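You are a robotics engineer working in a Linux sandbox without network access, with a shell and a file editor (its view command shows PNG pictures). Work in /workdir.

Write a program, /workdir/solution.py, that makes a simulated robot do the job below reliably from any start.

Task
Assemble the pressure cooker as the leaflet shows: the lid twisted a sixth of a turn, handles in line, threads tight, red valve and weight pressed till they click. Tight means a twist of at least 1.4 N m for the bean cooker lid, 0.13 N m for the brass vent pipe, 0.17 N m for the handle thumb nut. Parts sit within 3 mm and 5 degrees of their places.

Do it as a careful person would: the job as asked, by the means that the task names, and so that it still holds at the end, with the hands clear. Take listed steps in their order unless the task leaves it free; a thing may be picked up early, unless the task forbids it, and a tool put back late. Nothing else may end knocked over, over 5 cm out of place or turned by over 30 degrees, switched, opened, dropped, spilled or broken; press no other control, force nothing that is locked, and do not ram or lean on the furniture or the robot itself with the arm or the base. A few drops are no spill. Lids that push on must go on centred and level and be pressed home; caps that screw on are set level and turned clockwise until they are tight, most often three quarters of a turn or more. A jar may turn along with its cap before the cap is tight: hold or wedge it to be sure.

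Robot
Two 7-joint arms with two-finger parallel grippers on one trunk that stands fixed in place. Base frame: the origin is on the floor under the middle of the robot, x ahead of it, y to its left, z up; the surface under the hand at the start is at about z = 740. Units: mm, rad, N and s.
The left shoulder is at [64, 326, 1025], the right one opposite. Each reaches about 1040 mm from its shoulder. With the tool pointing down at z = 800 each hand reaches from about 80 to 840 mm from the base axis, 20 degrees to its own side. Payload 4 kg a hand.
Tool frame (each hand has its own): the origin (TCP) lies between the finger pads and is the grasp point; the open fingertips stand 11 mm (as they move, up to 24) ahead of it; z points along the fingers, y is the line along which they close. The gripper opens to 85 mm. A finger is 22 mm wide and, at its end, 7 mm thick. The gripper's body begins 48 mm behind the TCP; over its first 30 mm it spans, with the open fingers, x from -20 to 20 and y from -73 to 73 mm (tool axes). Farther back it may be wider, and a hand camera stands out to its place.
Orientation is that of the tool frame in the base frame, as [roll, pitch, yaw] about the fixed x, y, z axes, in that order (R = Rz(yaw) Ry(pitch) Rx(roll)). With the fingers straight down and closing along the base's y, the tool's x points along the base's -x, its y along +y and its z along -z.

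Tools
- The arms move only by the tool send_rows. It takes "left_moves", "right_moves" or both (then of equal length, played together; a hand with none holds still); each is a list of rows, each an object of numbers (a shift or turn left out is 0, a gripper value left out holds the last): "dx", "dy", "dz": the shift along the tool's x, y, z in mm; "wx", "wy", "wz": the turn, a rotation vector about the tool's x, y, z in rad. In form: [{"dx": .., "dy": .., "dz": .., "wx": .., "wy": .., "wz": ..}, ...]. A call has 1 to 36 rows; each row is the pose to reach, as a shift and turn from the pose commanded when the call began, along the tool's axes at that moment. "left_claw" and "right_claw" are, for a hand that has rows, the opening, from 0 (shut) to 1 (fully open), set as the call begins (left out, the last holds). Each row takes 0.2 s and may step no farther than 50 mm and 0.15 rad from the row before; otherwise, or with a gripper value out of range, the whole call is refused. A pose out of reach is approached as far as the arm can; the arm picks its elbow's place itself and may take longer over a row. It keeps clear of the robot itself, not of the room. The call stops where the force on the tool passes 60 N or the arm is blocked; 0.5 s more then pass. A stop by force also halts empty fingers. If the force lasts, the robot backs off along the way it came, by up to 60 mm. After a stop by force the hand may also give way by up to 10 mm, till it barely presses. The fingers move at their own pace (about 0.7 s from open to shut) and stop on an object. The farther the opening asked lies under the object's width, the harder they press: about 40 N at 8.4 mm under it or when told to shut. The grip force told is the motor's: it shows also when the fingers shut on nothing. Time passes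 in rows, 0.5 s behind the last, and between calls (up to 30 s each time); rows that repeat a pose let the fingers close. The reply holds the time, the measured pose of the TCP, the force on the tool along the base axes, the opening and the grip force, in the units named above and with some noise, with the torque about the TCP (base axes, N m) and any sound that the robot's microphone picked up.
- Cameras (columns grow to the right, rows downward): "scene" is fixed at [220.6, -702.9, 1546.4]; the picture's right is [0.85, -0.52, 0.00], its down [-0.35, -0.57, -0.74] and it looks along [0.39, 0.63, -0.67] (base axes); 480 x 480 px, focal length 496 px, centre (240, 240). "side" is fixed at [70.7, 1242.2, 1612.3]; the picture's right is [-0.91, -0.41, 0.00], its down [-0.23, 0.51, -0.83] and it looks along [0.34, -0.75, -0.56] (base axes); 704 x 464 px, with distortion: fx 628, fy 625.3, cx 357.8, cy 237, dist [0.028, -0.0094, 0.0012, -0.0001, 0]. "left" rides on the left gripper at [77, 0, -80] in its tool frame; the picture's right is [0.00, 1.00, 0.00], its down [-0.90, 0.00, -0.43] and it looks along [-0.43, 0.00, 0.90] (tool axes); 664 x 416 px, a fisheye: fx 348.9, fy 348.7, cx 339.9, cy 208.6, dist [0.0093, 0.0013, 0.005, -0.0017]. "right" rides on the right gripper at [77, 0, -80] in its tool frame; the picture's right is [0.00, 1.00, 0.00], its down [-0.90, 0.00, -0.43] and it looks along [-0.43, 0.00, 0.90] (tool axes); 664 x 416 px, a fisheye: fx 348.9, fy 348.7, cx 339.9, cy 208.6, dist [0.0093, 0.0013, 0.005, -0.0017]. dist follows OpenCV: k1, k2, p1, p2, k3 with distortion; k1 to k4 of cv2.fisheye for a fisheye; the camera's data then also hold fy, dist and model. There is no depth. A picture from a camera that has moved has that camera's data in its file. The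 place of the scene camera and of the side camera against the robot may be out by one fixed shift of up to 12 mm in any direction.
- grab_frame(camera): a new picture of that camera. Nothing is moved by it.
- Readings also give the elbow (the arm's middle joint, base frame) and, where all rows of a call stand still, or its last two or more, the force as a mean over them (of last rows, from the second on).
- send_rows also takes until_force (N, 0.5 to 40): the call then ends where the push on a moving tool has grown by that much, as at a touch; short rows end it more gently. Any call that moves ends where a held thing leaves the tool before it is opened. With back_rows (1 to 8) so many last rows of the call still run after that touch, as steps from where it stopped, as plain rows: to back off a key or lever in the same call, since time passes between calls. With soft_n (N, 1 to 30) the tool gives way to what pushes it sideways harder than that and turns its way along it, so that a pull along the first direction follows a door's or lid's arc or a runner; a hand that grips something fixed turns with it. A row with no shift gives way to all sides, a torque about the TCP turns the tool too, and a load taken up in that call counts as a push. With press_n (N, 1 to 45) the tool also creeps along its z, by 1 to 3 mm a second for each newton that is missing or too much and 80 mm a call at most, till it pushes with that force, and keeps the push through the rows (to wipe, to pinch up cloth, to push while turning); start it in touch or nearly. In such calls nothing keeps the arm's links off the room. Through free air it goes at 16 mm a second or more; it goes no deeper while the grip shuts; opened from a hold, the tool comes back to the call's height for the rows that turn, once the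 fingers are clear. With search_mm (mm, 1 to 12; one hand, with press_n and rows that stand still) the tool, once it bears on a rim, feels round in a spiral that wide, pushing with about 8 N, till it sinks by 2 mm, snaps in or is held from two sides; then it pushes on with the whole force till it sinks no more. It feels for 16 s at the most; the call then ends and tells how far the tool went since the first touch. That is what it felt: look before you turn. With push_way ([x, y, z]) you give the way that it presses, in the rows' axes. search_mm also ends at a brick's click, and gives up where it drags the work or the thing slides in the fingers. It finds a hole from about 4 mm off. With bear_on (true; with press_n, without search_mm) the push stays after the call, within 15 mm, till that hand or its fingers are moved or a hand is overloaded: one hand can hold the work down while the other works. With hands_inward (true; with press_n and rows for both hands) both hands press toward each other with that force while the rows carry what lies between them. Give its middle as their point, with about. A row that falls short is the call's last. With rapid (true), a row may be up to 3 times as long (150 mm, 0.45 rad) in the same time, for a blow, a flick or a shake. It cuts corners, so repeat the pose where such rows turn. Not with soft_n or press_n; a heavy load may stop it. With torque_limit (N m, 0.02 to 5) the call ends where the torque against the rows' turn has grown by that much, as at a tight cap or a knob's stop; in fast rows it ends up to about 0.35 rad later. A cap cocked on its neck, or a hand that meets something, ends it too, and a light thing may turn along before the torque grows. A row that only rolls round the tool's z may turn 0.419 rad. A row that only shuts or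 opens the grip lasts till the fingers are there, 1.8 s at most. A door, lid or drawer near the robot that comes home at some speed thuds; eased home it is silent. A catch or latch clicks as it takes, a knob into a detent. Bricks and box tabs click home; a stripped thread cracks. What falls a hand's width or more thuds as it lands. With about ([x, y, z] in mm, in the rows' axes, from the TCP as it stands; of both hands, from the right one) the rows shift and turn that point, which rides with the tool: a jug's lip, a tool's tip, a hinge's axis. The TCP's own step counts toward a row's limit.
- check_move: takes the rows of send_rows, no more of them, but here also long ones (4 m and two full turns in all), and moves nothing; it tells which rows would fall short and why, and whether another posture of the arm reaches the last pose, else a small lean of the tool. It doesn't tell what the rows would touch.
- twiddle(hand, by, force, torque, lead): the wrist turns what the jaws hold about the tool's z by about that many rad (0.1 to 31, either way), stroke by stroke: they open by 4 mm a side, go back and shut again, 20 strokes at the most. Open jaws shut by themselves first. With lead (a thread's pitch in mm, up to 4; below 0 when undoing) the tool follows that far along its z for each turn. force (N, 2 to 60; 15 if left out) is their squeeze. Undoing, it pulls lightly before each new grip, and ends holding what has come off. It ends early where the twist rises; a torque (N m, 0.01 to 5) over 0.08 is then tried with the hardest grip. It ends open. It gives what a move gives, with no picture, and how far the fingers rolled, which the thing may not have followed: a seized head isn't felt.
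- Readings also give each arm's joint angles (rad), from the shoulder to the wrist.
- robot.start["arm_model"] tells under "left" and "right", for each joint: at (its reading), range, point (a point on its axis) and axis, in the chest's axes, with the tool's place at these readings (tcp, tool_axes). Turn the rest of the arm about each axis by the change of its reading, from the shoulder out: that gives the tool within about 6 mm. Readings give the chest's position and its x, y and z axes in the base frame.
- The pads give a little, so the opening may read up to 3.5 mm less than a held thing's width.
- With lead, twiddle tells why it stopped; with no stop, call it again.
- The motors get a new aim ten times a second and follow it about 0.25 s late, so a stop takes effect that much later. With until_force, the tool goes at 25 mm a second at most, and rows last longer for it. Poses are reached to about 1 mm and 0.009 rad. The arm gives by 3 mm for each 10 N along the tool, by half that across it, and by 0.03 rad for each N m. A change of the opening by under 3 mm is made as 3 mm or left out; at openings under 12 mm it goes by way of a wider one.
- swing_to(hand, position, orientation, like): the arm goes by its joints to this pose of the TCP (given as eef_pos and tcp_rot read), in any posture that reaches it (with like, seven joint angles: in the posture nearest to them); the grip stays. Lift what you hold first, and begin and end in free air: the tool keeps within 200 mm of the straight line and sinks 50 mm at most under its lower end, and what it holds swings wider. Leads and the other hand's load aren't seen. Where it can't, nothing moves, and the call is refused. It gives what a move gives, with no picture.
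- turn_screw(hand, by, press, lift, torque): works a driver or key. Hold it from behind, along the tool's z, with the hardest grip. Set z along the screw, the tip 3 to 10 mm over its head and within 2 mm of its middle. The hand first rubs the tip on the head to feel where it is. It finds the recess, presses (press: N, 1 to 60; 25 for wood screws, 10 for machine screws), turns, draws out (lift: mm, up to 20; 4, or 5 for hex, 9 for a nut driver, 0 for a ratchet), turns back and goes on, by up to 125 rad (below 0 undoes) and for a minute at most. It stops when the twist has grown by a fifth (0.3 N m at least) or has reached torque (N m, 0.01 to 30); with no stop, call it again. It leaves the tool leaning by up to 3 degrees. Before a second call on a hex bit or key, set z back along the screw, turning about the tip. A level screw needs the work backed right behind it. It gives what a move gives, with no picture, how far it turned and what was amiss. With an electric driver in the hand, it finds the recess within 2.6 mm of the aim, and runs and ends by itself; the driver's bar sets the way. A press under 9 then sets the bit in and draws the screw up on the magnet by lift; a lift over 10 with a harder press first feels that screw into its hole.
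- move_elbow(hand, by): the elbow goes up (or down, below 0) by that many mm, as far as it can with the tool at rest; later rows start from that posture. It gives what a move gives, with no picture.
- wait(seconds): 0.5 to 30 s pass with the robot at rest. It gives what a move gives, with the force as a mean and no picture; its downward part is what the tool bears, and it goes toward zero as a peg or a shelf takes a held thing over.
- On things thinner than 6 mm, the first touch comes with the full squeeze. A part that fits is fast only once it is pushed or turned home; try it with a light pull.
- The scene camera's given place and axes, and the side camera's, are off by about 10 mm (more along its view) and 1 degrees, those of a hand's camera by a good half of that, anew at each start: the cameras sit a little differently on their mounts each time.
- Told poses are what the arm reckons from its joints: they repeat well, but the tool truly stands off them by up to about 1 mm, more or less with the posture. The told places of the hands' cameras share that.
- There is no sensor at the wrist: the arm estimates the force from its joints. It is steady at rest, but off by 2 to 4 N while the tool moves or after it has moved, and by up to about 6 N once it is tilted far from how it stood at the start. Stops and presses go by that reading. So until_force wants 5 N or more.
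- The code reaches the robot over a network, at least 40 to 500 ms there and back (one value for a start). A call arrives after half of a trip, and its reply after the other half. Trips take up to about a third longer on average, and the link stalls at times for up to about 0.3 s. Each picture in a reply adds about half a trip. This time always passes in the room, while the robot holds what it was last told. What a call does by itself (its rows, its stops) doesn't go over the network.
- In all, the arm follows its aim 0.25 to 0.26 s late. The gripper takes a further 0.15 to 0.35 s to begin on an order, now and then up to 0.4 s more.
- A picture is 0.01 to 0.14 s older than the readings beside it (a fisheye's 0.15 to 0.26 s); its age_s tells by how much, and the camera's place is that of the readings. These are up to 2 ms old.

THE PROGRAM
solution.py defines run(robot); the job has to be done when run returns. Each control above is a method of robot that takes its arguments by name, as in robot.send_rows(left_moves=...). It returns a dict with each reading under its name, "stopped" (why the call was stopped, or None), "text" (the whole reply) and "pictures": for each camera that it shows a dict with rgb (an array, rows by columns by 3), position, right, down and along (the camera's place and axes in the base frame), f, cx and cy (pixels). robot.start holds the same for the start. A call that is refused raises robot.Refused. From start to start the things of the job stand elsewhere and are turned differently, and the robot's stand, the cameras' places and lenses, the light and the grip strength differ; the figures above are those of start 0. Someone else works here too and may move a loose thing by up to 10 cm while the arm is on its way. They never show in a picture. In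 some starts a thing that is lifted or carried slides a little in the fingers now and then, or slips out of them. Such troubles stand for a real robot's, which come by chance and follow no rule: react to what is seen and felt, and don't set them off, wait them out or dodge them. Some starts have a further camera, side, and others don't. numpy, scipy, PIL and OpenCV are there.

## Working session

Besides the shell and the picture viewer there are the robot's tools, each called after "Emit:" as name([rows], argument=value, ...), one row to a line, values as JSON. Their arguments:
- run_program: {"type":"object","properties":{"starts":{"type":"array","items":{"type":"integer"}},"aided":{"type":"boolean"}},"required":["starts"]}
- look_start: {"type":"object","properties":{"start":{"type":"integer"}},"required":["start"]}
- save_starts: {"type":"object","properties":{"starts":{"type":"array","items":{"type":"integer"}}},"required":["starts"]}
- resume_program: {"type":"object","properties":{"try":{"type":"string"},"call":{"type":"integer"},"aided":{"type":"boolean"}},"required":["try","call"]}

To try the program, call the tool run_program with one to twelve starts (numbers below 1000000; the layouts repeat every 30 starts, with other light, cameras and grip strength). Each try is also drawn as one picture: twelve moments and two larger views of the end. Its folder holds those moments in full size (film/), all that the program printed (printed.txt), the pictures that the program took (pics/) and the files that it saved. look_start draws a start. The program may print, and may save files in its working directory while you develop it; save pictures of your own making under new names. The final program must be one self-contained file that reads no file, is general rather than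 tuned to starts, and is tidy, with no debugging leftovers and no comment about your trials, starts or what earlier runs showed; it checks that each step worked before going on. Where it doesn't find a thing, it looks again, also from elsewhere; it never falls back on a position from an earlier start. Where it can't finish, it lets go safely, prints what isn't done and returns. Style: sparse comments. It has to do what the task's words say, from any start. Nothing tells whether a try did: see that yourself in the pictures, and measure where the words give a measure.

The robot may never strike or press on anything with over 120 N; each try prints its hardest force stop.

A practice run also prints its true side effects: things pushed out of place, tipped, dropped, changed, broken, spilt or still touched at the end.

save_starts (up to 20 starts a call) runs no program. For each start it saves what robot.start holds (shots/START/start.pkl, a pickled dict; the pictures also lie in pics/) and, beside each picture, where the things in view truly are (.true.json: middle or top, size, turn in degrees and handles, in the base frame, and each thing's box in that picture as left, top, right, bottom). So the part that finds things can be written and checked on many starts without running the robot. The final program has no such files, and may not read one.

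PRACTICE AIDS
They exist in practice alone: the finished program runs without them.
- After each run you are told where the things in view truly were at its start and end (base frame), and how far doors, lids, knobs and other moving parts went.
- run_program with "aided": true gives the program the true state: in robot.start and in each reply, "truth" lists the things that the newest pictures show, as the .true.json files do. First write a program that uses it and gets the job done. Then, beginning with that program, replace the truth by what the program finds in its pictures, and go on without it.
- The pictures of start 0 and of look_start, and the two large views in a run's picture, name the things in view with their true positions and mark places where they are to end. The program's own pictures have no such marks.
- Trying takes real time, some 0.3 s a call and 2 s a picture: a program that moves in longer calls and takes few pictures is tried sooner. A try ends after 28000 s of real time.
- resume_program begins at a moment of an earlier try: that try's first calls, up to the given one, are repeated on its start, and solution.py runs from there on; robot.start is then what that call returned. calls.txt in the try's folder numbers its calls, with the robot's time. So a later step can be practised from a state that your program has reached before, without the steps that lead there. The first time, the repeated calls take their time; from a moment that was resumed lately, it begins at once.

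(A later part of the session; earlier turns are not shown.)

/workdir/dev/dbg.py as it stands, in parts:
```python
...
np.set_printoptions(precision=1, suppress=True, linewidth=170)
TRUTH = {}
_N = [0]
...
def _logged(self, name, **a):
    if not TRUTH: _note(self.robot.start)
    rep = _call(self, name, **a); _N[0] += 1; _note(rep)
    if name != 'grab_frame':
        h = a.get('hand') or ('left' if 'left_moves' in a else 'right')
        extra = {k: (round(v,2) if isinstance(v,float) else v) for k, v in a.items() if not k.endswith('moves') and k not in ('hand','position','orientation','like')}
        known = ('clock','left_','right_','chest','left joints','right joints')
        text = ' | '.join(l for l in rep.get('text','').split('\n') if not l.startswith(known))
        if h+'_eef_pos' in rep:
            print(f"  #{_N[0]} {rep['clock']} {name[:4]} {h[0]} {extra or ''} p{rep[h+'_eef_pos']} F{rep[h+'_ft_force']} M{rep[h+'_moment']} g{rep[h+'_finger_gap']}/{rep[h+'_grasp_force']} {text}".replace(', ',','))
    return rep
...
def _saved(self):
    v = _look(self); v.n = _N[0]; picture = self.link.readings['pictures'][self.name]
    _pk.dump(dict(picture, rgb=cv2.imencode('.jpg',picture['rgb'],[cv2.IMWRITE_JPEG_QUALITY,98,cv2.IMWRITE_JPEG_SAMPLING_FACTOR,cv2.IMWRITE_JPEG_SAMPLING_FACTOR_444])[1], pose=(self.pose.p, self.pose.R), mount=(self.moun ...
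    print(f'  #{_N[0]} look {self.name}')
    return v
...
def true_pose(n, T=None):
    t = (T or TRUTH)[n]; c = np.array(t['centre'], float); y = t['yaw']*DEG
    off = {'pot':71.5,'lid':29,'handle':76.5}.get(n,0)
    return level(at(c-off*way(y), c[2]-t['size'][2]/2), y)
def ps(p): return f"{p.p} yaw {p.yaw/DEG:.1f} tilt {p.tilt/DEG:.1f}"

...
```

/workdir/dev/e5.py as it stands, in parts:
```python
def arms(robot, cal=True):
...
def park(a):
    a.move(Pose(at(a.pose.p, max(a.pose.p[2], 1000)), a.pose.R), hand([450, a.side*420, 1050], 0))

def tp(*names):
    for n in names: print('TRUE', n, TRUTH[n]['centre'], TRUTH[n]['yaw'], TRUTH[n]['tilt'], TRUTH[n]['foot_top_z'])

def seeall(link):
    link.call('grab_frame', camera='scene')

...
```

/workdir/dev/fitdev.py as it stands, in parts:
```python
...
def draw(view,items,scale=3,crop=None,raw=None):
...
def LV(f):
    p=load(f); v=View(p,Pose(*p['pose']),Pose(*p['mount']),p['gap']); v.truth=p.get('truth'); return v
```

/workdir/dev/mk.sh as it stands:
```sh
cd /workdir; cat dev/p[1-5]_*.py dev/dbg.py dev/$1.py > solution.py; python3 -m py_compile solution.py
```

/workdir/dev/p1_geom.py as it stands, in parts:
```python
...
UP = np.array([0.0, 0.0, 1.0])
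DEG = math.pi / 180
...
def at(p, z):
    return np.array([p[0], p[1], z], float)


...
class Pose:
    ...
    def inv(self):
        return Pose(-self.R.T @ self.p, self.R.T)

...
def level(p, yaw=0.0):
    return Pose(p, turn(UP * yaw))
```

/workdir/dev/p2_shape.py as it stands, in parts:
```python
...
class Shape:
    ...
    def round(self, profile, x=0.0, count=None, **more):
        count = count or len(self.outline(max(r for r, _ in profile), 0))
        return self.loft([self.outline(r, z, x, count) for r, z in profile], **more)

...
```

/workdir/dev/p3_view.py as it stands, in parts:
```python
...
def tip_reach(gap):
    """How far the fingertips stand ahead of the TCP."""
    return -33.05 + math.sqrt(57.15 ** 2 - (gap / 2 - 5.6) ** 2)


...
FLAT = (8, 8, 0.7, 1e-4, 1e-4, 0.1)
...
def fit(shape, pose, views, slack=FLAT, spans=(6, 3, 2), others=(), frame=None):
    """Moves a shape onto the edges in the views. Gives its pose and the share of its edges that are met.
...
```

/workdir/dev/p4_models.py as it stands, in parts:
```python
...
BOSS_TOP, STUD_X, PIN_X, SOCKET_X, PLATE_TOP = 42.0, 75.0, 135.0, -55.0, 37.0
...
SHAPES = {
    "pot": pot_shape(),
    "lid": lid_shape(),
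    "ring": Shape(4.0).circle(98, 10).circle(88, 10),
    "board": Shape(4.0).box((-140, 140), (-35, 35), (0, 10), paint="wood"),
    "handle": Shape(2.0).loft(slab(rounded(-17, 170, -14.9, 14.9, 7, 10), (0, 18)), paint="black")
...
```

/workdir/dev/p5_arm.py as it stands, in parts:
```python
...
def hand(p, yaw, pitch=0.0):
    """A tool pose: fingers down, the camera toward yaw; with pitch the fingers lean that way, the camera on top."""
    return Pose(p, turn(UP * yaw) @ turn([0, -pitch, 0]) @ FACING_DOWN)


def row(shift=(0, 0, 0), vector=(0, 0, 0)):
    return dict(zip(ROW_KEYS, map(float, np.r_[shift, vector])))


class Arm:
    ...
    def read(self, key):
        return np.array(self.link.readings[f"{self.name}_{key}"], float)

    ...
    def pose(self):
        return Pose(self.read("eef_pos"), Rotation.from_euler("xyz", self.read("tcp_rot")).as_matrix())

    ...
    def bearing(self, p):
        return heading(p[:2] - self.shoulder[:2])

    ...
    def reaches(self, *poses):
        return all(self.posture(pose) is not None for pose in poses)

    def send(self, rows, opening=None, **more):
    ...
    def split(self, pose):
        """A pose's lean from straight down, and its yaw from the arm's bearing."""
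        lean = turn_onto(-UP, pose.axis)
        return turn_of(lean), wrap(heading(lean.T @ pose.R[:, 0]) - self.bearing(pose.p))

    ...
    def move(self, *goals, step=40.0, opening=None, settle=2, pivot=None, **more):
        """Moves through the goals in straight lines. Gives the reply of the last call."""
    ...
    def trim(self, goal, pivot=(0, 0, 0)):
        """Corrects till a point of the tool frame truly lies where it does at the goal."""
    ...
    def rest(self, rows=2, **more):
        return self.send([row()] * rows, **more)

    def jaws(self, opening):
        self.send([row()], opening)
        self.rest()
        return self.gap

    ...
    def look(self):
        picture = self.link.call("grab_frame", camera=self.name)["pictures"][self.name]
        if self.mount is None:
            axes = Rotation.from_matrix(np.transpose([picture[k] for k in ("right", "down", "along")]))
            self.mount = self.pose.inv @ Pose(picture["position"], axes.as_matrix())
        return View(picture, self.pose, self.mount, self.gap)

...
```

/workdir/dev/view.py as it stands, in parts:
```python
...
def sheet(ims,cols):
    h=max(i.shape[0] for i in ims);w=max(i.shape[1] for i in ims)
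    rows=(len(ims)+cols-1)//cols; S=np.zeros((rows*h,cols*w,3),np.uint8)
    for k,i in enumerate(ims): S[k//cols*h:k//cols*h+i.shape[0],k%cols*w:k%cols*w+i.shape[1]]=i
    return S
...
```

```bash
cd /workdir; python3 - <<'EOF'
s=open('dev/dbg.py').read()
s=s.replace("'orientation','like')}","'orientation','like','about')}")
s=s.replace("        if h+'_eef_pos' in rep:","        text = text.replace('the commanded pose now lies on the row\\'s line, as far along as the tool got','').replace('the force on the tool changed by as much as was asked','FORCE')\n        if h+'_eef_pos' in rep and not QUIET[0]:")
s=s.replace("    print(f'  #{_N[0]} look {self.name}')","    if not QUIET[0]: print(f'  #{_N[0]} look {self.name}')")
s=s.replace("TRUTH = {}","TRUTH = {}; QUIET = [False]")
open('dev/dbg.py','w').write(s)
EOF
cat > dev/e5b.py <<'EOF'

def run(robot):
    link, L, R = arms(robot, False)
    seeall(link)
    pot, lid = true_pose('pot'), true_pose('lid')
    g = hand(pot([222,0,104]), pot.yaw, -25*DEG)
    print(R.reaches(g))
    R.move(g + UP*100, opening=60)
    R.move(g, step=20); R.jaws(0); R.look()
    about = L.pose.inv(at(pot.p, L.pose.p[2]))
    QUIET[0] = True
    def torque(a): return a.read('moment')[2] + np.cross(a.pose.p - pot.p, a.read('mean force'))[2]/1000
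    for k, d in enumerate([0, .14,.14,.14,.14,.1]+[.035]*16):
        r = L.send([row(vector=(0,0,a)) for a in (d/2,d,d,d,d,d)], about=about.tolist(), **(dict(press_n=8) if k<3 else {}))
        L.look()
        print(f"hand {L.pose.yaw/DEG:.1f} z {L.pose.p[2]} lid {TRUTH['lid']['yaw']} {TRUTH['lid']['centre'][2]} pot {TRUTH['pot']['yaw']} TL {torque(L):.2f} TR {torque(R):.2f} FL {L.force} ML {L.read('moment')[2]} FR {R.force} {r['stopped']}", [l for l in r['text'].split('\n') if not l.startswith(('left','right','chest','clock'))])
        if r['stopped'] or abs(torque(L)) > 4.5: break
    R.look()
EOF
cat dev/x0.py dev/e5b.py > dev/e5.py; sh dev/mk.sh e5
```

```text
(no output)
```

Emit:
resume_program(try="018_start4", call=56, aided=true)

```text
start 4: the program ran to its end; ended at 144 s after 51 calls; force stops 0; side effects: pc pot is still touched; pc lid is still touched; picture: runs/021_start4/film.png
truly, at the start (base frame, mm): bean cooker pot middle [600.0, -32.0, 801.0], turned -90.0 degrees; cooker sealing ring middle [707.0, -404.0, 745.0], turned -65.0 degrees; cooker lid handle middle [424.0, 100.0, 749.0], turned -85.0 degrees; valve washer middle [459.0, -220.0, 759.0], turned -93.0 degrees; bean cooker lid middle [651.0, 401.0, 773.0], turned 27.0 degrees; handle thumb nut middle [411.0, -102.0, 746.0], turned -78.0 degrees; red safety valve middle [736.0, -146.0, 750.0], turned -131.0 degrees; brass vent pipe middle [586.0, -402.0, 749.0], turned 163.0 degrees; valve weight middle [401.0, -39.0, 756.0], turned -8.0 degrees; valve board middle [455.0, -275.0, 753.0], turned -93.0 degrees
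truly, at the end (base frame, mm): bean cooker pot middle [595.0, -29.0, 802.0], turned -90.0 degrees; cooker lid handle middle [424.0, 100.0, 749.0], turned -85.0 degrees; valve washer middle [459.0, -220.0, 759.0], turned -93.0 degrees; bean cooker lid middle [596.0, 14.0, 888.0], turned -90.0 degrees; handle thumb nut middle [411.0, -102.0, 746.0], turned -78.0 degrees; red safety valve middle [736.0, -146.0, 750.0], turned -131.0 degrees; brass vent pipe middle [584.0, -405.0, 750.0], turned 175.0 degrees; valve weight middle [401.0, -39.0, 756.0], turned -8.0 degrees; valve board middle [455.0, -275.0, 753.0], turned -93.0 degrees; pressure cooker leaflet middle [960.0, 40.0, 873.0], turned -88.0 degrees
   1.5  4.5] ML 0.07 FR [ 1.7 -1.7 -1.5] None []
hand -37.5 z 909.6 lid -37.0 889.0 pot -90.0 TL -0.03 TR 0.56 FL [-3.7  1.9  3.2] ML 0.01 FR [ 2.3 -2.  -0.1] None []
hand -45.7 z 909.2 lid -45.0 889.0 pot -90.0 TL 0.12 TR 0.38 FL [-1.2  0.9  5.6] ML 0.17 FR [ 1.8 -1.2 -1.6] None []
hand -53.8 z 909.0 lid -53.0 889.0 pot -90.0 TL 0.19 TR 0.64 FL [-2.3  3.9  5.5] ML 0.12 FR [ 2.9 -2.  -0.4] None []
hand -61.6 z 908.8 lid -61.0 889.0 pot -90.0 TL 0.02 TR 0.39 FL [-2.7  1.   9.2] ML 0.18 FR [ 1.6 -1.8 -1.2] None []
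hand -67.0 z 908.8 lid -67.0 889.0 pot -90.0 TL 0.29 TR 0.18 FL [-0.8  2.1  4.8] ML 0.3 FR [ 0.4 -2.3 -1. ] None []
hand -69.1 z 908.6 lid -69.0 889.0 pot -90.0 TL 0.44 TR 0.30 FL [-0.2  1.2  5. ] ML 0.37 FR [ 1.5 -2.2 -0.9] None []
hand -71.1 z 908.5 lid -71.0 889.0 pot -90.0 TL 0.39 TR -0.04 FL [1.6 0.3 5. ] ML 0.34 FR [-0.2 -1.5 -0.9] None []
hand -72.8 z 908.4 lid -72.0 889.0 pot -90.0 TL 0.64 TR -0.21 FL [0.9 0.8 3. ] ML 0.55 FR [-0.9 -1.5 -0.9] None []
hand -75.0 z 908.3 lid -74.0 889.0 pot -90.0 TL 0.75 TR -0.32 FL [ 3.  -0.3  4.4] ML 0.58 FR [-1.5 -1.8 -1.1] None []
hand -76.7 z 908.6 lid -76.0 889.0 pot -90.0 TL 0.97 TR -0.19 FL [2.4 1.2 4.5] ML 0.69 FR [-0.8 -2.   0.9] None []
hand -78.5 z 908.5 lid -78.0 889.0 pot -90.0 TL 0.84 TR -0.26 FL [2.7 0.2 5.8] ML 0.64 FR [-0.9 -1.7 -0.1] None []
hand -80.4 z 908.5 lid -80.0 889.0 pot -90.0 TL 0.99 TR -0.38 FL [2.8 0.3 4.8] ML 0.69 FR [-1.4 -2.   0.9] None []
hand -82.3 z 908.2 lid -81.0 888.0 pot -90.0 TL 1.02 TR -0.40 FL [4.5 0.  6.6] ML 0.69 FR [-1.6 -1.8  0.1] None []
hand -84.2 z 908.4 lid -83.0 888.0 pot -90.0 TL 1.07 TR -0.76 FL [ 4.5 -0.7  3. ] ML 0.69 FR [-3.1 -1.  -0.8] None []
hand -86.2 z 908.4 lid -85.0 888.0 pot -91.0 TL 1.37 TR -0.97 FL [ 4.8 -0.3  3.3] ML 0.95 FR [-4.1 -1.3 -0.6] None []
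hand -88.3 z 908.2 lid -87.0 888.0 pot -90.0 TL 1.27 TR -0.65 FL [ 4.7 -1.1  6. ] ML 0.92 FR [-2.4 -0.9  0.9] None []
hand -90.3 z 908.2 lid -89.0 888.0 pot -90.0 TL 1.00 TR -0.85 FL [ 4.2 -0.4  4. ] ML 0.76 FR [-3.4 -0.2 -0.6] None []
hand -91.7 z 908.2 lid -90.0 888.0 pot -91.0 TL 1.35 TR -0.88 FL [4.2 0.7 4.1] ML 1.02 FR [-3.4 -1.5  2.1] None []
hand -93.4 z 908.2 lid -90.0 888.0 pot -91.0 TL 1.90 TR -1.36 FL [ 9.3 -1.6  3.1] ML 1.21 FR [-5.9 -0.7  0.2] None []
hand -95.5 z 908.6 lid -90.0 888.0 pot -90.0 TL 1.95 TR -1.56 FL [11.  -3.7  1.8] ML 1.14 FR [-6.6 -0.9  2.8] None []
hand -97.2 z 908.3 lid -90.0 888.0 pot -90.0 TL 2.25 TR -1.97 FL [12.6 -3.8  3.6] ML 1.29 FR [-8.3 -0.2  1.2] None []
```

```bash
cd /workdir; head -20 $(ls -d runs/* | tail -1)/printed.txt | cut -c1-200
```

```text
True
  #2 94.0 send r {'right_claw': 0.71} p[600.2,-182.5,943.9] F[3.3,-1.0,-2.0] M[0.03,0.3,0.2] g60.0/0.1 
  #3 96.2 send r  p[600.1,-182.4,843.0] F[1.7,-1.3,-1.7] M[0.03,0.02,0.09] g60.0/0.1 
  #4 97.8 send r {'right_claw': 0.0} p[599.7,-182.4,843.0] F[1.4,-1.5,-1.2] M[-0.19,0.12,0.0] g29.9/43.6 
  #5 98.9 send r  p[599.9,-182.5,843.0] F[2.5,-1.8,-0.3] M[0.01,0.46,0.26] g29.9/43.8 
  #6 look right
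hand -30.0 z 909.7 lid -30.0 890.0 pot -90.0 TL 0.10 TR 0.49 FL [-2.   1.5  4.5] ML 0.07 FR [ 1.7 -1.7 -1.5] None []
hand -37.5 z 909.6 lid -37.0 889.0 pot -90.0 TL -0.03 TR 0.56 FL [-3.7  1.9  3.2] ML 0.01 FR [ 2.3 -2.  -0.1] None []
hand -45.7 z 909.2 lid -45.0 889.0 pot -90.0 TL 0.12 TR 0.38 FL [-1.2  0.9  5.6] ML 0.17 FR [ 1.8 -1.2 -1.6] None []
hand -53.8 z 909.0 lid -53.0 889.0 pot -90.0 TL 0.19 TR 0.64 FL [-2.3  3.9  5.5] ML 0.12 FR [ 2.9 -2.  -0.4] None []
hand -61.6 z 908.8 lid -61.0 889.0 pot -90.0 TL 0.02 TR 0.39 FL [-2.7  1.   9.2] ML 0.18 FR [ 1.6 -1.8 -1.2] None []
hand -67.0 z 908.8 lid -67.0 889.0 pot -90.0 TL 0.29 TR 0.18 FL [-0.8  2.1  4.8] ML 0.3 FR [ 0.4 -2.3 -1. ] None []
hand -69.1 z 908.6 lid -69.0 889.0 pot -90.0 TL 0.44 TR 0.30 FL [-0.2  1.2  5. ] ML 0.37 FR [ 1.5 -2.2 -0.9] None []
hand -71.1 z 908.5 lid -71.0 889.0 pot -90.0 TL 0.39 TR -0.04 FL [1.6 0.3 5. ] ML 0.34 FR [-0.2 -1.5 -0.9] None []
hand -72.8 z 908.4 lid -72.0 889.0 pot -90.0 TL 0.64 TR -0.21 FL [0.9 0.8 3. ] ML 0.55 FR [-0.9 -1.5 -0.9] None []
hand -75.0 z 908.3 lid -74.0 889.0 pot -90.0 TL 0.75 TR -0.32 FL [ 3.  -0.3  4.4] ML 0.58 FR [-1.5 -1.8 -1.1] None []
hand -76.7 z 908.6 lid -76.0 889.0 pot -90.0 TL 0.97 TR -0.19 FL [2.4 1.2 4.5] ML 0.69 FR [-0.8 -2.   0.9] None []
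hand -78.5 z 908.5 lid -78.0 889.0 pot -90.0 TL 0.84 TR -0.26 FL [2.7 0.2 5.8] ML 0.64 FR [-0.9 -1.7 -0.1] None []
hand -80.4 z 908.5 lid -80.0 889.0 pot -90.0 TL 0.99 TR -0.38 FL [2.8 0.3 4.8] ML 0.69 FR [-1.4 -2.   0.9] None []
hand -82.3 z 908.2 lid -81.0 888.0 pot -90.0 TL 1.02 TR -0.40 FL [4.5 0.  6.6] ML 0.69 FR [-1.6 -1.8  0.1] None []
```

```bash
cd /workdir; cat >> dev/x0.py <<'EOF'

def do_twist(link, L, R, off):
    seeall(link)
    pot, lid = true_pose('pot'), true_pose('lid')
    held = L.pose.inv @ lid
    held.p[:2] = -76, 0
    g = level(at(pot.p, 857), pot.yaw+off*DEG) @ held.inv
    L.move(g + UP*12, step=20); L.trim(g + UP*12)
    L.move(g - UP*10, step=3, until_force=8, settle=0)
    L.look(); tp('lid')
    g = hand(pot([222,0,104]), pot.yaw, -25*DEG)
    R.move(g + UP*100, opening=60)
    R.move(g, step=20); R.jaws(0)
    about = L.pose.inv(at(pot.p, L.pose.p[2]))
    QUIET[0] = True
    def torque(a): return a.read('moment')[2] + np.cross(a.pose.p - pot.p, a.read('mean force'))[2]/1000
    for k, d in enumerate([.14,.14,.14,.14,.14]+[.05]*16):
        r = L.send([row(vector=(0,0,a)) for a in (d/2,d,d,d,d,d)], about=about.tolist(), **(dict(press_n=8) if k<3 else {}))
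        L.look()
        print(f"hand {L.pose.yaw/DEG:.1f} z {L.pose.p[2]} lid {TRUTH['lid']['yaw']} {TRUTH['lid']['centre'][2]} pot {TRUTH['pot']['yaw']} TL {torque(L):.2f} TR {torque(R):.2f} {r['stopped']}", [l for l in r['text'].split('\n') if not l.startswith(('left','right','chest','clock'))])
        if r['stopped'] or abs(torque(L)) > 2.2: break
    L.jaws(40); R.jaws(50)
    L.move(L.pose + UP*80); R.move(R.pose + UP*80)
    L.look(); R.look(); tp('lid','pot')
    QUIET[0] = False
EOF
cat > dev/e5b.py <<'EOF'

def run(robot):
    link, L, R = arms(robot, False)
    do_twist(link, L, R, 70)
EOF
cat dev/x0.py dev/e5b.py > dev/e5.py; sh dev/mk.sh e5
```

```text
(no output)
```

Emit:
resume_program(try="018_start4", call=47, aided=true)

```text
start 4: the program ran to its end; ended at 133 s after 48 calls; force stops 0; side effects: none; picture: runs/022_start4/film.png
truly, at the start (base frame, mm): bean cooker pot middle [600.0, -32.0, 801.0], turned -90.0 degrees; cooker sealing ring middle [707.0, -404.0, 745.0], turned -65.0 degrees; cooker lid handle middle [424.0, 100.0, 749.0], turned -85.0 degrees; valve washer middle [459.0, -220.0, 759.0], turned -93.0 degrees; bean cooker lid middle [651.0, 401.0, 773.0], turned 27.0 degrees; handle thumb nut middle [411.0, -102.0, 746.0], turned -78.0 degrees; red safety valve middle [736.0, -146.0, 750.0], turned -131.0 degrees; brass vent pipe middle [586.0, -402.0, 749.0], turned 163.0 degrees; valve weight middle [401.0, -39.0, 756.0], turned -8.0 degrees; valve board middle [455.0, -275.0, 753.0], turned -93.0 degrees
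truly, at the end (base frame, mm): bean cooker pot middle [595.0, -30.0, 801.0], turned -90.0 degrees; cooker sealing ring middle [594.0, 42.0, 862.0], turned -20.0 degrees; cooker lid handle middle [424.0, 100.0, 749.0], turned -85.0 degrees; valve washer middle [459.0, -220.0, 759.0], turned -93.0 degrees; bean cooker lid middle [600.0, 13.0, 888.0], turned -80.0 degrees; handle thumb nut middle [411.0, -102.0, 746.0], turned -78.0 degrees; red safety valve middle [736.0, -146.0, 750.0], turned -131.0 degrees; brass vent pipe middle [584.0, -405.0, 750.0], turned 175.0 degrees; valve weight middle [401.0, -39.0, 756.0], turned -8.0 degrees; valve board middle [455.0, -275.0, 753.0], turned -93.0 degrees; pressure cooker leaflet middle [960.0, 40.0, 873.0], turned -88.0 degrees
  #2 80.6 send l  p[671.6,13.7,920.3] F[-0.9,-0.2,-6.5] M[-0.21,-0.47,-0.12] g22.1/44.2 
  #3 81.8 send l  p[671.7,13.6,921.9] F[-1.3,0.0,-6.1] M[-0.23,-0.56,-0.11] g22.1/43.8 
  #4 83.1 send l  p[671.6,13.6,921.7] F[-1.3,0.0,-6.1] M[-0.23,-0.56,-0.12] g22.1/43.4 
  #5 85.3 send l {'until_force': 8} p[671.1,13.5,909.4] F[-1.9,1.0,-5.8] M[-0.36,-0.32,0.14] g22.1/43.9 stopped in row 8 (left hand): FORCE; 
  #6 look left
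TRUE lid [627.0, 30.0, 890.0] -20.0 0 [857.0, 923.0]
  #7 89.8 send r {'right_claw': 0.71} p[600.3,-182.1,943.2] F[0.7,-1.0,-0.4] M[0.06,-0.05,0.04] g60.0/0.1 
  #8 91.8 send r  p[599.7,-182.6,844.0] F[2.2,0.0,0.1] M[-0.13,0.31,0.14] g60.0/0.1 
  #9 93.4 send r {'right_claw': 0.0} p[599.7,-182.9,844.2] F[2.2,0.0,-1.4] M[0.02,0.11,0.17] g29.9/43.2 
  #10 94.5 send r  p[599.8,-183.0,844.2] F[2.7,-0.3,-1.1] M[0.0,0.1,0.17] g29.9/44.1 
hand -28.2 z 909.4 lid -28.0 889.0 pot -90.0 TL 0.05 TR 1.02 None []
hand -36.1 z 909.2 lid -36.0 889.0 pot -90.0 TL 0.24 TR 0.68 None []
hand -43.9 z 909.1 lid -44.0 889.0 pot -90.0 TL 0.08 TR 0.68 None []
hand -51.9 z 908.8 lid -52.0 889.0 pot -90.0 TL 0.13 TR 0.98 None []
hand -59.7 z 908.7 lid -59.0 889.0 pot -90.0 TL 0.34 TR 0.41 None []
hand -62.1 z 908.5 lid -62.0 889.0 pot -90.0 TL 0.57 TR 0.21 None []
hand -65.0 z 908.6 lid -64.0 889.0 pot -90.0 TL 0.47 TR 0.34 None []
hand -67.8 z 908.4 lid -67.0 889.0 pot -90.0 TL 0.84 TR -0.08 None []
hand -70.0 z 908.3 lid -69.0 889.0 pot -90.0 TL 0.85 TR 0.11 None []
hand -72.8 z 908.5 lid -72.0 888.0 pot -90.0 TL 0.95 TR -0.31 None []
hand -75.8 z 908.2 lid -75.0 888.0 pot -90.0 TL 1.08 TR -0.12 None []
hand -78.4 z 908.3 lid -77.0 888.0 pot -90.0 TL 1.10 TR -0.49 None []
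hand -81.2 z 908.4 lid -80.0 888.0 pot -90.0 TL 1.16 TR -0.41 None []
hand -83.5 z 908.3 lid -81.0 888.0 pot -91.0 TL 1.73 TR -0.57 None []
hand -86.1 z 908.3 lid -80.0 888.0 pot -90.0 TL 2.22 TR -1.06 None []
TRUE lid [600.0, 13.0, 888.0] -80.0 0 [855.0, 921.0]
TRUE pot [595.0, -30.0, 801.0] -90.0 0 [740.0, 863.0]
```

```bash
cd /workdir; cat >> dev/x0.py <<'EOF'

def fit_lid(a, views, guess=None, slack=(8,8,2,1e-4,1e-4,0.1), others=()):
    lid = guess or true_pose('lid')
    found, s = fit(SHAPES['lid'], lid, views, slack, others=others)
    print(f'lid fit {np.round(found.p*10)/10} {found.yaw/DEG:.2f} score {s:.2f}')
    return found
EOF
cat > dev/e5b.py <<'EOF'

def run(robot):
    link, L, R = arms(robot, False)
    do_twist(link, L, R, 60)
    park(R)
    lid = true_pose('lid'); print(ps(lid))
    vs = []
    for yaw in (-90, 0, 90):
        L.move(hand(lid([60,0,130]), yaw*DEG), opening=85)
        vs.append(L.look()); fit_lid(L, vs[-1:], slack=FLAT)
    lid = fit_lid(L, vs)
    h = true_pose('handle'); h = level(at(h.p, 740), h.yaw)
    g = hand(h([85,0,3+tip_reach(30)]), h.yaw+math.pi)
    L.move(g + UP*200, g + UP*60, opening=50)
    v = L.look()
    h, s = fit(SHAPES['handle'], h, [v]); print('handle', ps(h), s)
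    g = hand(h([85,0,3+tip_reach(30)]), h.yaw+math.pi)
    L.move(g, step=20); L.trim(g); L.jaws(0)
    v = L.look()
    h, s = fit(SHAPES['handle'], h, [v]); print('handle', ps(h), s)
    held = L.pose.inv @ h; print(held.p)
    L.move(g + UP*220)
    g = lid @ level([STUD_X, 0, PLATE_TOP]) @ held.inv
    L.move(g + UP*60, g + UP*36, step=30); L.trim(g + UP*36, held.p)
    v = L.look()
    fit_lid(L, [v], lid, FLAT, others=[(SHAPES['handle'], L.pose @ held)])
    h, s = fit(SHAPES['handle'], L.pose @ held, [v]); print('handle', ps(h), s, (L.pose.inv @ h).p)
EOF
cat dev/x0.py dev/e5b.py > dev/e5.py; sh dev/mk.sh e5
```

```text
(no output)
```

Emit:
resume_program(try="018_start4", call=47, aided=true)

```text
start 4: the program ran to its end; ended at 170 s after 68 calls; force stops 0; side effects: pc handle is still touched; picture: runs/023_start4/film.png
truly, at the start (base frame, mm): bean cooker pot middle [600.0, -32.0, 801.0], turned -90.0 degrees; cooker sealing ring middle [707.0, -404.0, 745.0], turned -65.0 degrees; cooker lid handle middle [424.0, 100.0, 749.0], turned -85.0 degrees; valve washer middle [459.0, -220.0, 759.0], turned -93.0 degrees; bean cooker lid middle [651.0, 401.0, 773.0], turned 27.0 degrees; handle thumb nut middle [411.0, -102.0, 746.0], turned -78.0 degrees; red safety valve middle [736.0, -146.0, 750.0], turned -131.0 degrees; brass vent pipe middle [586.0, -402.0, 749.0], turned 163.0 degrees; valve weight middle [401.0, -39.0, 756.0], turned -8.0 degrees; valve board middle [455.0, -275.0, 753.0], turned -93.0 degrees
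truly, at the end (base frame, mm): bean cooker pot middle [591.0, -29.0, 801.0], turned -91.0 degrees; cooker sealing ring middle [590.0, 43.0, 862.0], turned -21.0 degrees; cooker lid handle middle [590.0, -110.0, 933.0], turned -90.0 degrees; valve washer middle [459.0, -220.0, 759.0], turned -93.0 degrees; bean cooker lid middle [591.0, 14.0, 888.0], turned -90.0 degrees; handle thumb nut middle [411.0, -102.0, 746.0], turned -78.0 degrees; red safety valve middle [736.0, -146.0, 750.0], turned -131.0 degrees; brass vent pipe middle [584.0, -405.0, 750.0], turned 175.0 degrees; valve weight middle [401.0, -39.0, 756.0], turned -8.0 degrees; valve board middle [455.0, -275.0, 753.0], turned -93.0 degrees; pressure cooker leaflet middle [960.0, 40.0, 873.0], turned -88.0 degrees
8 lid -69.0 889.0 pot -91.0 TL 0.50 TR -0.03 None []
hand -72.3 z 908.5 lid -72.0 889.0 pot -91.0 TL 0.60 TR -0.46 None []
hand -75.0 z 908.6 lid -74.0 889.0 pot -90.0 TL 0.62 TR -0.64 None []
hand -77.3 z 908.5 lid -76.0 889.0 pot -91.0 TL 0.64 TR -0.67 None []
hand -80.2 z 908.4 lid -79.0 889.0 pot -91.0 TL 1.05 TR -0.95 None []
hand -83.0 z 908.4 lid -82.0 888.0 pot -91.0 TL 1.13 TR -0.99 None []
hand -85.6 z 908.5 lid -85.0 888.0 pot -91.0 TL 1.50 TR -1.02 None []
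hand -88.6 z 908.3 lid -87.0 888.0 pot -91.0 TL 1.24 TR -1.20 None []
hand -91.2 z 908.3 lid -90.0 888.0 pot -91.0 TL 1.20 TR -0.98 None []
hand -93.7 z 908.4 lid -91.0 888.0 pot -91.0 TL 1.72 TR -1.66 None []
hand -96.1 z 908.4 lid -90.0 888.0 pot -91.0 TL 2.02 TR -1.57 None []
hand -98.7 z 908.2 lid -90.0 888.0 pot -90.0 TL 2.47 TR -2.22 None []
TRUE lid [591.0, 14.0, 888.0] -90.0 0 [855.0, 921.0]
TRUE pot [591.0, -29.0, 801.0] -91.0 0 [740.0, 863.0]
  #53 142.4 send r  p[453.6,-421.3,1050.0] F[2.0,-1.9,-0.3] M[0.08,0.25,0.12] g50.4/0.0 
[591.  43. 855.] yaw -90.0 tilt 0.0
  #54 145.2 send l {'left_claw': 1.0} p[591.5,-17.6,984.8] F[-0.1,0.3,-1.1] M[-0.11,0.02,-0.06] g85.1/0.1 
  #55 look left
lid fit [590.6  41.  854.8] -90.31 score 0.49
  #56 149.0 send l {'left_claw': 1.0} p[591.5,-17.1,985.2] F[-0.5,0.2,-1.5] M[0.0,-0.1,-0.05] g85.1/0.0 
  #57 look left
lid fit [592.3  42.4 855.1] -90.40 score 0.48
  #58 152.8 send l {'left_claw': 1.0} p[592.2,-17.3,985.8] F[-0.7,1.2,0.1] M[-0.35,-0.08,-0.18] g85.1/0.0 
  #59 look left
lid fit [591.5  43.7 855.8] -90.59 score 0.51
lid fit [591.2  42.5 854. ] -90.53 score 0.35
  #60 155.9 send l {'left_claw': 0.59} p[425.6,91.2,826.3] F[0.2,0.2,-1.2] M[-0.23,0.05,-0.14] g49.9/0.1 
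  #61 look left
handle [417.4 176.6 741.1] yaw -85.1 tilt 0.0 0.5816493276269955
  #62 157.8 send l  p[424.4,92.0,767.6] F[-0.6,2.2,0.4] M[-0.39,-0.01,-0.05] g49.9/0.0 
  #63 159.7 send l {'left_claw': 0.0} p[424.5,91.9,767.9] F[-1.9,2.1,0.1] M[-0.53,-0.16,-0.05] g29.9/44.2 
  #64 160.8 send l  p[424.5,91.9,767.9] F[-1.9,2.1,0.2] M[-0.43,-0.2,-0.08] g29.9/43.8 
  #65 look left
handle [417.4 176.1 742.5] yaw -85.1 tilt 0.0 0.6181699995269468
[84.6  0.  25.1]
  #66 163.2 send l  p[424.4,92.2,987.3] F[-1.0,-0.6,-0.6] M[0.18,-0.13,-0.11] g29.9/43.7 
  #67 169.6 send l  p[590.1,-117.2,951.9] F[-0.7,1.1,-2.7] M[-0.35,-0.05,-0.16] g29.9/43.8 
  #68 look left
lid fit [591.   43.2 854.8] -90.05 score 0.41
handle [590.6 -32.9 926. ] yaw -90.3 tilt 0.2 0.7931611054266214 [84.5  0.  25.4]
```

```bash
cd /workdir; cat > /tmp/a.py <<'EOF'
exec(open('/workdir/dev/fitdev.py').read())
ims=[]
for n in (55,57,59,68):
    v=LV(f'runs/023_start4/v{n:04d}.pkl')
    lid,s=fit(SHAPES['lid'],level([591,43,855],-90.3*DEG),[v])
    ims.append(draw(v,[(SHAPES['lid'],lid)],1.4,crop=[100,0,600,380]))
cv2.imwrite('v/1.png',sheet(ims,2))
EOF
python3 /tmp/a.py
```

```text
(no output)
```

View /workdir/v/1.png

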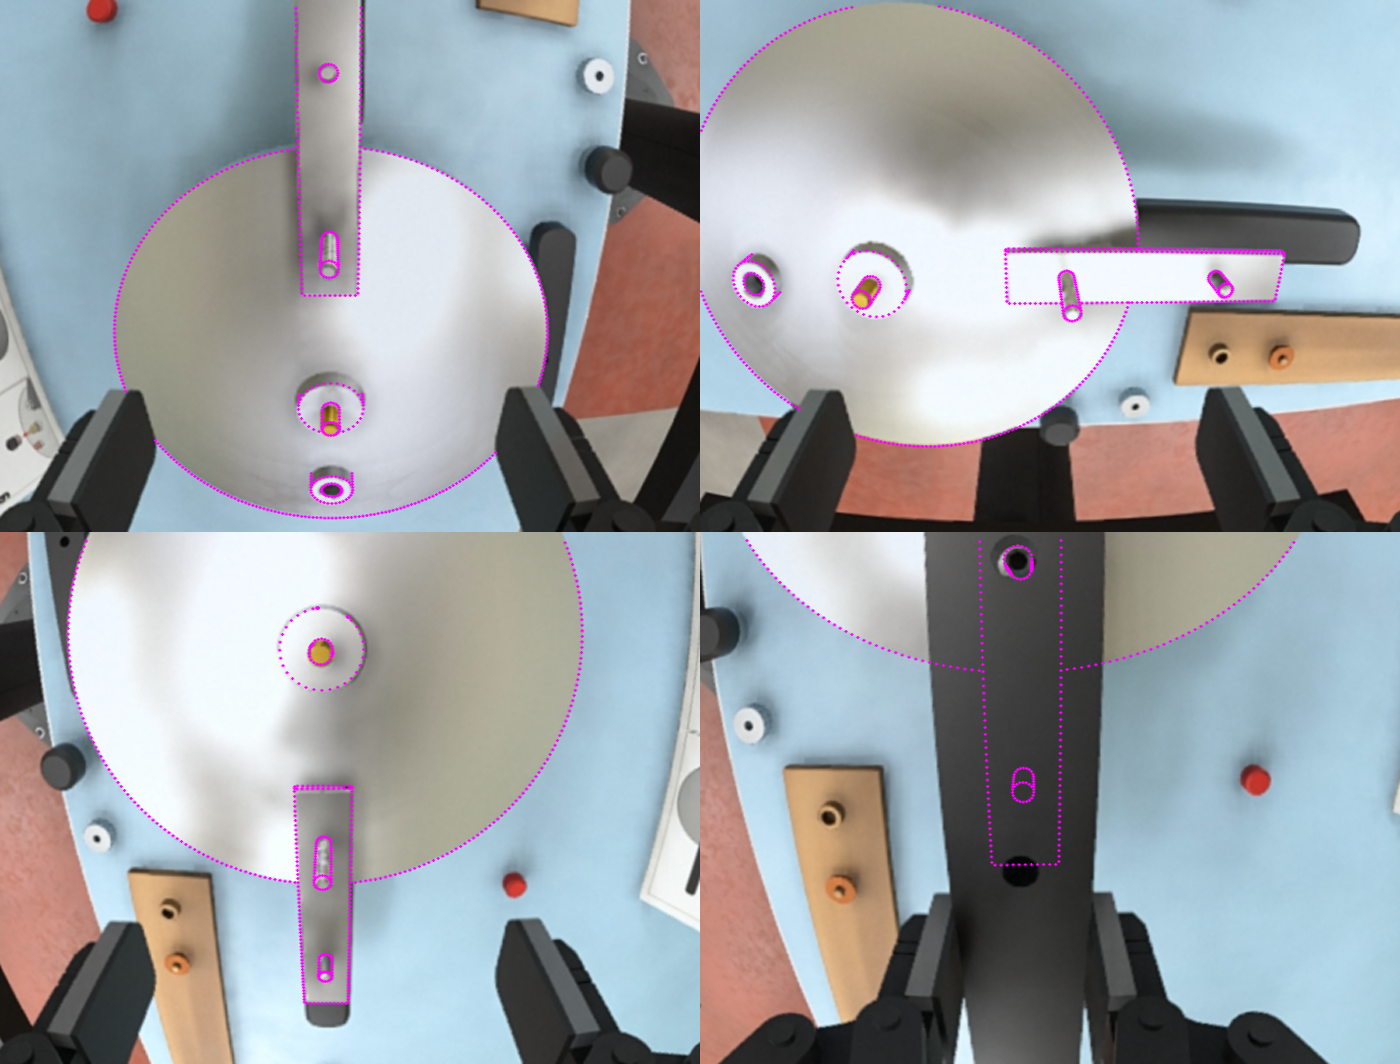

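```bash
cd /workdir; cat >> dev/x0.py <<'EOF'

def tolerance(a, top, depth, offsets, force=8):
    QUIET[0] = True
    for off in offsets:
        g = top + np.r_[off, 0.]
        a.move(g); a.trim(g)
        p0 = a.pose.p
        r = a.move(g - UP*(depth+5), step=3, until_force=force, settle=0)
        a.rest(2)
        print(f'off {off} real {(p0-top.p)[:2]} went {top.p[2]-a.pose.p[2]:.1f} of {depth} shift {(a.pose.p-p0)[:2]} F {a.force}', [l[:40] for l in r['text'].split('\n') if not l.startswith(('left','right','chest','clock'))])
        a.move(Pose(at(a.pose.p, top.p[2]), top.R), step=5)
    QUIET[0] = False
EOF
cat > dev/e5b.py <<'EOF'

def run(robot):
    link, L, R = arms(robot, False)
    seeall(link)
    top = L.pose - UP*3
    tolerance(L, top, 32, [(0,0),(0.7,0),(1.4,0),(2.2,0),(-0.7,0),(-1.4,0),(-2.2,0),(0,0.8),(0,1.5),(0,-0.8),(0,-1.5),(0,0)])
    L.look(); tp('lid','handle')
EOF
cat dev/x0.py dev/e5b.py > dev/e5.py; sh dev/mk.sh e5; tail -2 runs/023_start4/calls.txt
```

```text
114 169.6 s send_rows
115 169.8 s grab_frame
```

Emit:
resume_program(try="023_start4", call=114, aided=true)

```text
start 4: the program ran to its end; ended at 302 s after 81 calls; force stops 0; side effects: pc handle is still touched; picture: runs/024_start4/film.png
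truly, at the start (base frame, mm): bean cooker pot middle [600.0, -32.0, 801.0], turned -90.0 degrees; cooker sealing ring middle [707.0, -404.0, 745.0], turned -65.0 degrees; cooker lid handle middle [424.0, 100.0, 749.0], turned -85.0 degrees; valve washer middle [459.0, -220.0, 759.0], turned -93.0 degrees; bean cooker lid middle [651.0, 401.0, 773.0], turned 27.0 degrees; handle thumb nut middle [411.0, -102.0, 746.0], turned -78.0 degrees; red safety valve middle [736.0, -146.0, 750.0], turned -131.0 degrees; brass vent pipe middle [586.0, -402.0, 749.0], turned 163.0 degrees; valve weight middle [401.0, -39.0, 756.0], turned -8.0 degrees; valve board middle [455.0, -275.0, 753.0], turned -93.0 degrees
truly, at the end (base frame, mm): bean cooker pot middle [592.0, -28.0, 801.0], turned -90.0 degrees; cooker sealing ring middle [593.0, 43.0, 862.0], turned -20.0 degrees; cooker lid handle middle [584.0, -99.0, 952.0], turned -91.0 degrees; valve washer middle [459.0, -220.0, 759.0], turned -93.0 degrees; bean cooker lid middle [592.0, 14.0, 888.0], turned -90.0 degrees; handle thumb nut middle [411.0, -102.0, 746.0], turned -78.0 degrees; red safety valve middle [736.0, -146.0, 750.0], turned -131.0 degrees; brass vent pipe middle [584.0, -405.0, 750.0], turned 175.0 degrees; valve weight middle [401.0, -39.0, 756.0], turned -8.0 degrees; valve board middle [455.0, -275.0, 753.0], turned -93.0 degrees; pressure cooker leaflet middle [960.0, 40.0, 873.0], turned -88.0 degrees
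off (0, 0) real [-0.6  0.7] went 25.4 of 32 shift [ 0.6 -0.7] F [-2.1  2.4 -1.4] ['stopped in row 12 (left hand): the force']
off (0.7, 0) real [ 1.  -0.4] went 32.7 of 32 shift [-1.  -0.4] F [-0.5 -1.9  4. ] []
off (1.4, 0) real [ 1.7 -0.2] went 33.0 of 32 shift [-0.4 -0.3] F [ 2.8 -2.   2.8] []
off (2.2, 0) real [2.8 0.2] went 33.1 of 32 shift [-0.9 -0.5] F [ 0.7 -0.3  3.7] []
off (-0.7, 0) real [-0.7  0. ] went 33.2 of 32 shift [-0.4 -0.5] F [-0.4 -0.9  2.4] []
off (-1.4, 0) real [-1.3  0.2] went 33.5 of 32 shift [-0.3 -1. ] F [-0.5 -0.4  3.8] []
off (-2.2, 0) real [-1.9  0.1] went 33.5 of 32 shift [-1.3 -0.3] F [-1.5  0.4  2.8] []
off (0, 0.8) real [0.2 1.2] went 36.8 of 32 shift [-0.7 -0.5] F [-1.6  2.9 -0.2] []
off (0, 1.5) real [-0.1  1.5] went 36.9 of 32 shift [ 0.2 -0.2] F [ 0.3  2.7 -0.7] []
off (0, -0.8) real [ 0. -1.] went 36.9 of 32 shift [0.4 0.2] F [-1.2  0.9 -1.1] []
off (0, -1.5) real [ 0.3 -1.4] went 36.6 of 32 shift [-0.3 -0.3] F [-0.8  1.5 -2.6] []
off (0, 0) real [ 0.  -0.5] went 37.3 of 32 shift [-0.5  1.1] F [-1.3  0.9 -1.4] []
  #81 look left
TRUE lid [592.0, 14.0, 888.0] -90.0 0 [855.0, 921.0]
TRUE handle [584.0, -99.0, 952.0] -91.0 13 [922.0, 982.0]
```

```bash
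cd /workdir; cat > dev/e5b.py <<'EOF'

def run(robot):
    link, L, R = arms(robot, False)
    seeall(link)
    lid = level([591.4,42.4,855], -90.4*DEG)
    h = level([417.4,176.4,740], -85.1*DEG)
    g = hand(h([30,0,3+tip_reach(30)]), h.yaw+math.pi)
    L.move(g + UP*200, g + UP*60, opening=50)
    L.move(g, step=20); L.trim(g); L.jaws(0)
    v = L.look()
    h2, s = fit(SHAPES['handle'], h, [v]); print('handle', ps(h2), s)
    held = L.pose.inv @ h; held.p[1] = 0; print(held.p)
    L.move(g + UP*220)
    g = lid @ level([STUD_X, 0, PLATE_TOP]) @ held.inv
    L.move(g + UP*60, g + UP*32, step=30); L.trim(g + UP*32, held.p)
    v = L.look()
    fit_lid(L, [v], lid, FLAT, others=[(SHAPES['handle'], L.pose @ held)])
    h, s = fit(SHAPES['handle'], L.pose @ held, [v]); print('handle', ps(h), s, (L.pose.inv @ h).p)
    tolerance(L, g + UP*32, 32, [(0,0),(0.7,0),(1.4,0),(2.2,0),(-0.7,0),(-1.4,0),(-2.2,0),(0,0.8),(0,1.5),(0,-0.8),(0,-1.5),(0,0)])
    L.look(); tp('lid','handle')
EOF
cat dev/x0.py dev/e5b.py > dev/e5.py; sh dev/mk.sh e5
```

```text
(no output)
```

Emit:
resume_program(try="023_start4", call=105, aided=true)

```text
start 4: the program ran to its end; ended at 293 s after 92 calls; force stops 0; side effects: pc handle is still touched; picture: runs/025_start4/film.png
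truly, at the start (base frame, mm): bean cooker pot middle [600.0, -32.0, 801.0], turned -90.0 degrees; cooker sealing ring middle [707.0, -404.0, 745.0], turned -65.0 degrees; cooker lid handle middle [424.0, 100.0, 749.0], turned -85.0 degrees; valve washer middle [459.0, -220.0, 759.0], turned -93.0 degrees; bean cooker lid middle [651.0, 401.0, 773.0], turned 27.0 degrees; handle thumb nut middle [411.0, -102.0, 746.0], turned -78.0 degrees; red safety valve middle [736.0, -146.0, 750.0], turned -131.0 degrees; brass vent pipe middle [586.0, -402.0, 749.0], turned 163.0 degrees; valve weight middle [401.0, -39.0, 756.0], turned -8.0 degrees; valve board middle [455.0, -275.0, 753.0], turned -93.0 degrees
truly, at the end (base frame, mm): bean cooker pot middle [590.0, -28.0, 801.0], turned -91.0 degrees; cooker sealing ring middle [590.0, 44.0, 862.0], turned -21.0 degrees; cooker lid handle middle [591.0, -109.0, 933.0], turned -90.0 degrees; valve washer middle [459.0, -220.0, 759.0], turned -93.0 degrees; bean cooker lid middle [590.0, 15.0, 888.0], turned -90.0 degrees; handle thumb nut middle [411.0, -102.0, 746.0], turned -78.0 degrees; red safety valve middle [736.0, -146.0, 750.0], turned -131.0 degrees; brass vent pipe middle [584.0, -405.0, 750.0], turned 175.0 degrees; valve weight middle [401.0, -39.0, 756.0], turned -8.0 degrees; valve board middle [455.0, -275.0, 753.0], turned -93.0 degrees; pressure cooker leaflet middle [960.0, 40.0, 873.0], turned -88.0 degrees
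] g49.9/0.2 
  #8 164.1 send l {'left_claw': 0.0} p[419.6,146.8,766.5] F[-0.1,1.7,0.3] M[-0.51,-0.15,-0.16] g29.9/44.3 
  #9 165.1 send l  p[419.6,147.0,766.5] F[-0.3,1.9,0.0] M[-0.38,-0.1,-0.09] g29.9/44.0 
  #10 look left
handle [417.  175.6 741.4] yaw -84.9 tilt 0.0 0.5883284307232395
[29.4  0.  26.6]
  #11 167.6 send l  p[419.8,146.2,986.2] F[-0.3,1.9,-1.2] M[-0.18,0.06,-0.19] g29.9/44.1 
  #12 170.6 send l  p[591.8,-61.5,949.4] F[-1.1,-0.4,-1.9] M[0.04,-0.2,-0.1] g29.9/43.2 
  #13 171.9 send l  p[590.4,-62.2,950.6] F[-0.5,-0.8,-1.8] M[0.04,-0.09,-0.16] g29.9/43.5 
  #14 173.1 send l  p[590.4,-62.2,950.5] F[-0.7,-0.8,-1.9] M[0.03,-0.11,-0.16] g29.9/43.9 
  #15 174.3 send l  p[591.7,-62.1,950.6] F[-0.1,-0.7,-1.6] M[-0.01,0.07,-0.15] g29.9/43.7 
  #16 175.5 send l  p[591.6,-62.1,950.5] F[-0.1,-0.8,-1.6] M[0.0,0.06,-0.14] g29.9/43.6 
  #17 look left
lid fit [591.5  43.4 855.8] -90.09 score 0.47
handle [591.5 -33.5 925.2] yaw -89.9 tilt 0.2 0.7003202413778818 [28.5 -0.1 25.4]
off (0, 0) real [ 0.2 -0.6] went 32.4 of 32 shift [-0.1  0.9] F [-0.5  0.6  0.4] ['stopped in row 13 (left hand): the force']
off (0.7, 0) real [ 0.6 -0.1] went 32.5 of 32 shift [0.5 0.3] F [0.1 0.3 1.4] ['stopped in row 13 (left hand): the force']
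off (1.4, 0) real [ 0.5 -0.3] went 32.5 of 32 shift [0.6 0.5] F [-0.5  2.5  0.5] ['stopped in row 13 (left hand): the force']
off (2.2, 0) real [ 2.5 -0. ] went 2.5 of 32 shift [-0.2  0.1] F [-0.9 -0.4 -0.4] ['stopped in row 5 (left hand): the force ']
off (-0.7, 0) real [-0.4 -0. ] went 32.6 of 32 shift [-0.3  0. ] F [0.3 2.8 4.8] []
off (-1.4, 0) real [-1.1 -0. ] went 32.3 of 32 shift [ 0.2 -0.3] F [-0.6  2.5  4.6] []
off (-2.2, 0) real [-2.1 -0.3] went 32.6 of 32 shift [0.2 0.9] F [0.5 3.4 5.1] []
off (0, 0.8) real [-0.   0.6] went 31.9 of 32 shift [0.1 0.2] F [-1.7  0.2 -0.1] ['stopped in row 13 (left hand): the force']
off (0, 1.5) real [0.4 1.1] went 31.9 of 32 shift [-0.3  0.2] F [-1.  -3.9  0.6] ['stopped in row 13 (left hand): the force']
off (0, -0.8) real [-0. -1.] went 2.9 of 32 shift [ 0.1 -0.1] F [ 1.1  0.2 -0.3] ['stopped in row 5 (left hand): the force ']
off (0, -1.5) real [ 1.  -0.9] went 2.8 of 32 shift [-0.2 -0.2] F [ 0.8  0.5 -0.5] ['stopped in row 5 (left hand): the force ']
off (0, 0) real [0.3 0.6] went 4.5 of 32 shift [0.2 0.2] F [-3.7  2.8 -3.3] ['stopped in row 5 (left hand): the force ']
  #92 look left
TRUE lid [590.0, 15.0, 888.0] -90.0 0 [855.0, 921.0]
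TRUE handle [591.0, -109.0, 933.0] -90.0 0 [924.0, 942.0]
```

```bash
cd /workdir; cat >> dev/x0.py <<'EOF'

def pick_upright(a, name, width, lift=3, yaw=None, opening=None):
    a.look()
    t = true_pose(name); z = TRUTH[name]['foot_top_z'][0]
    t = level(at(t.p, 757.5 if name == 'washer' else 740 if z < 745 else 750))
    yaw = a.bearing(t.p) if yaw is None else yaw
    g = hand(t([0,0,lift+tip_reach(width)]), yaw)
    a.move(Pose(at(a.pose.p, 1000), a.pose.R), Pose(at(g.p, 1000), g.R), g + UP*45, opening=opening or width+20)
    v = a.look()
    t, s = fit(SHAPES[name], t, [v], (8,8,.3,1e-4,1e-4,1e-4)); print(name, ps(t), s)
    g = hand(t([0,0,lift+tip_reach(width)]), yaw)
    a.move(g, step=15); a.trim(g); a.jaws(0)
    v = a.look()
    t, s = fit(SHAPES[name], t, [v], (8,8,.3,1e-4,1e-4,1e-4)); print(name, ps(t), s)
    held = a.pose.inv @ t; print(held.p)
    a.move(g + UP*30, step=10); a.look()
    a.move(Pose(at(g.p, 1000), g.R))
    return held

def hover(a, name, held, spot, above, yaw=None):
    seeall(a.link)
    lid = true_pose('lid')
    yaw = a.bearing(lid(spot)) if yaw is None else yaw
    g = hand(lid(spot), yaw); g = g - g.R @ held.p
    a.move(g + UP*(above+50), g + UP*(above+20))
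    v = a.look()
    lid = fit_lid(a, [v], lid, FLAT, others=[(SHAPES[name], a.pose @ held)])
    t, s = fit(SHAPES[name], a.pose @ held, [v], (8,8,.3,1e-4,1e-4,1e-4)); print(name, s, (a.pose.inv @ t).p)
    g = hand(lid(spot), yaw); g = g - g.R @ held.p
    a.move(g + UP*above, step=10); a.trim(g + UP*above); a.look()
    return g
EOF
cat > dev/e5b.py <<'EOF'

def run(robot):
    link, L, R = arms(robot, False)
    top = L.pose
    L.move(top - UP*40, step=3, until_force=8, settle=0)
    L.jaws(45); L.move(top + UP*60); L.look(); tp('handle')
    park(L)
    held = pick_upright(R, 'nut', 24, yaw=0.)
    g = hover(R, 'nut', held, [STUD_X,0,66], 3)
    tolerance(R, g + UP*3, 3+11, [(0,0),(1,0),(-1,0),(2,0),(0,2)])
    R.move(g + UP*3); R.trim(g + UP*3)
EOF
cat dev/x0.py dev/e5b.py > dev/e5.py; sh dev/mk.sh e5; sed -n 121,123p runs/025_start4/calls.txt
```

```text
121 175.5 s send_rows
122 175.7 s grab_frame
123 177.0 s send_rows
```

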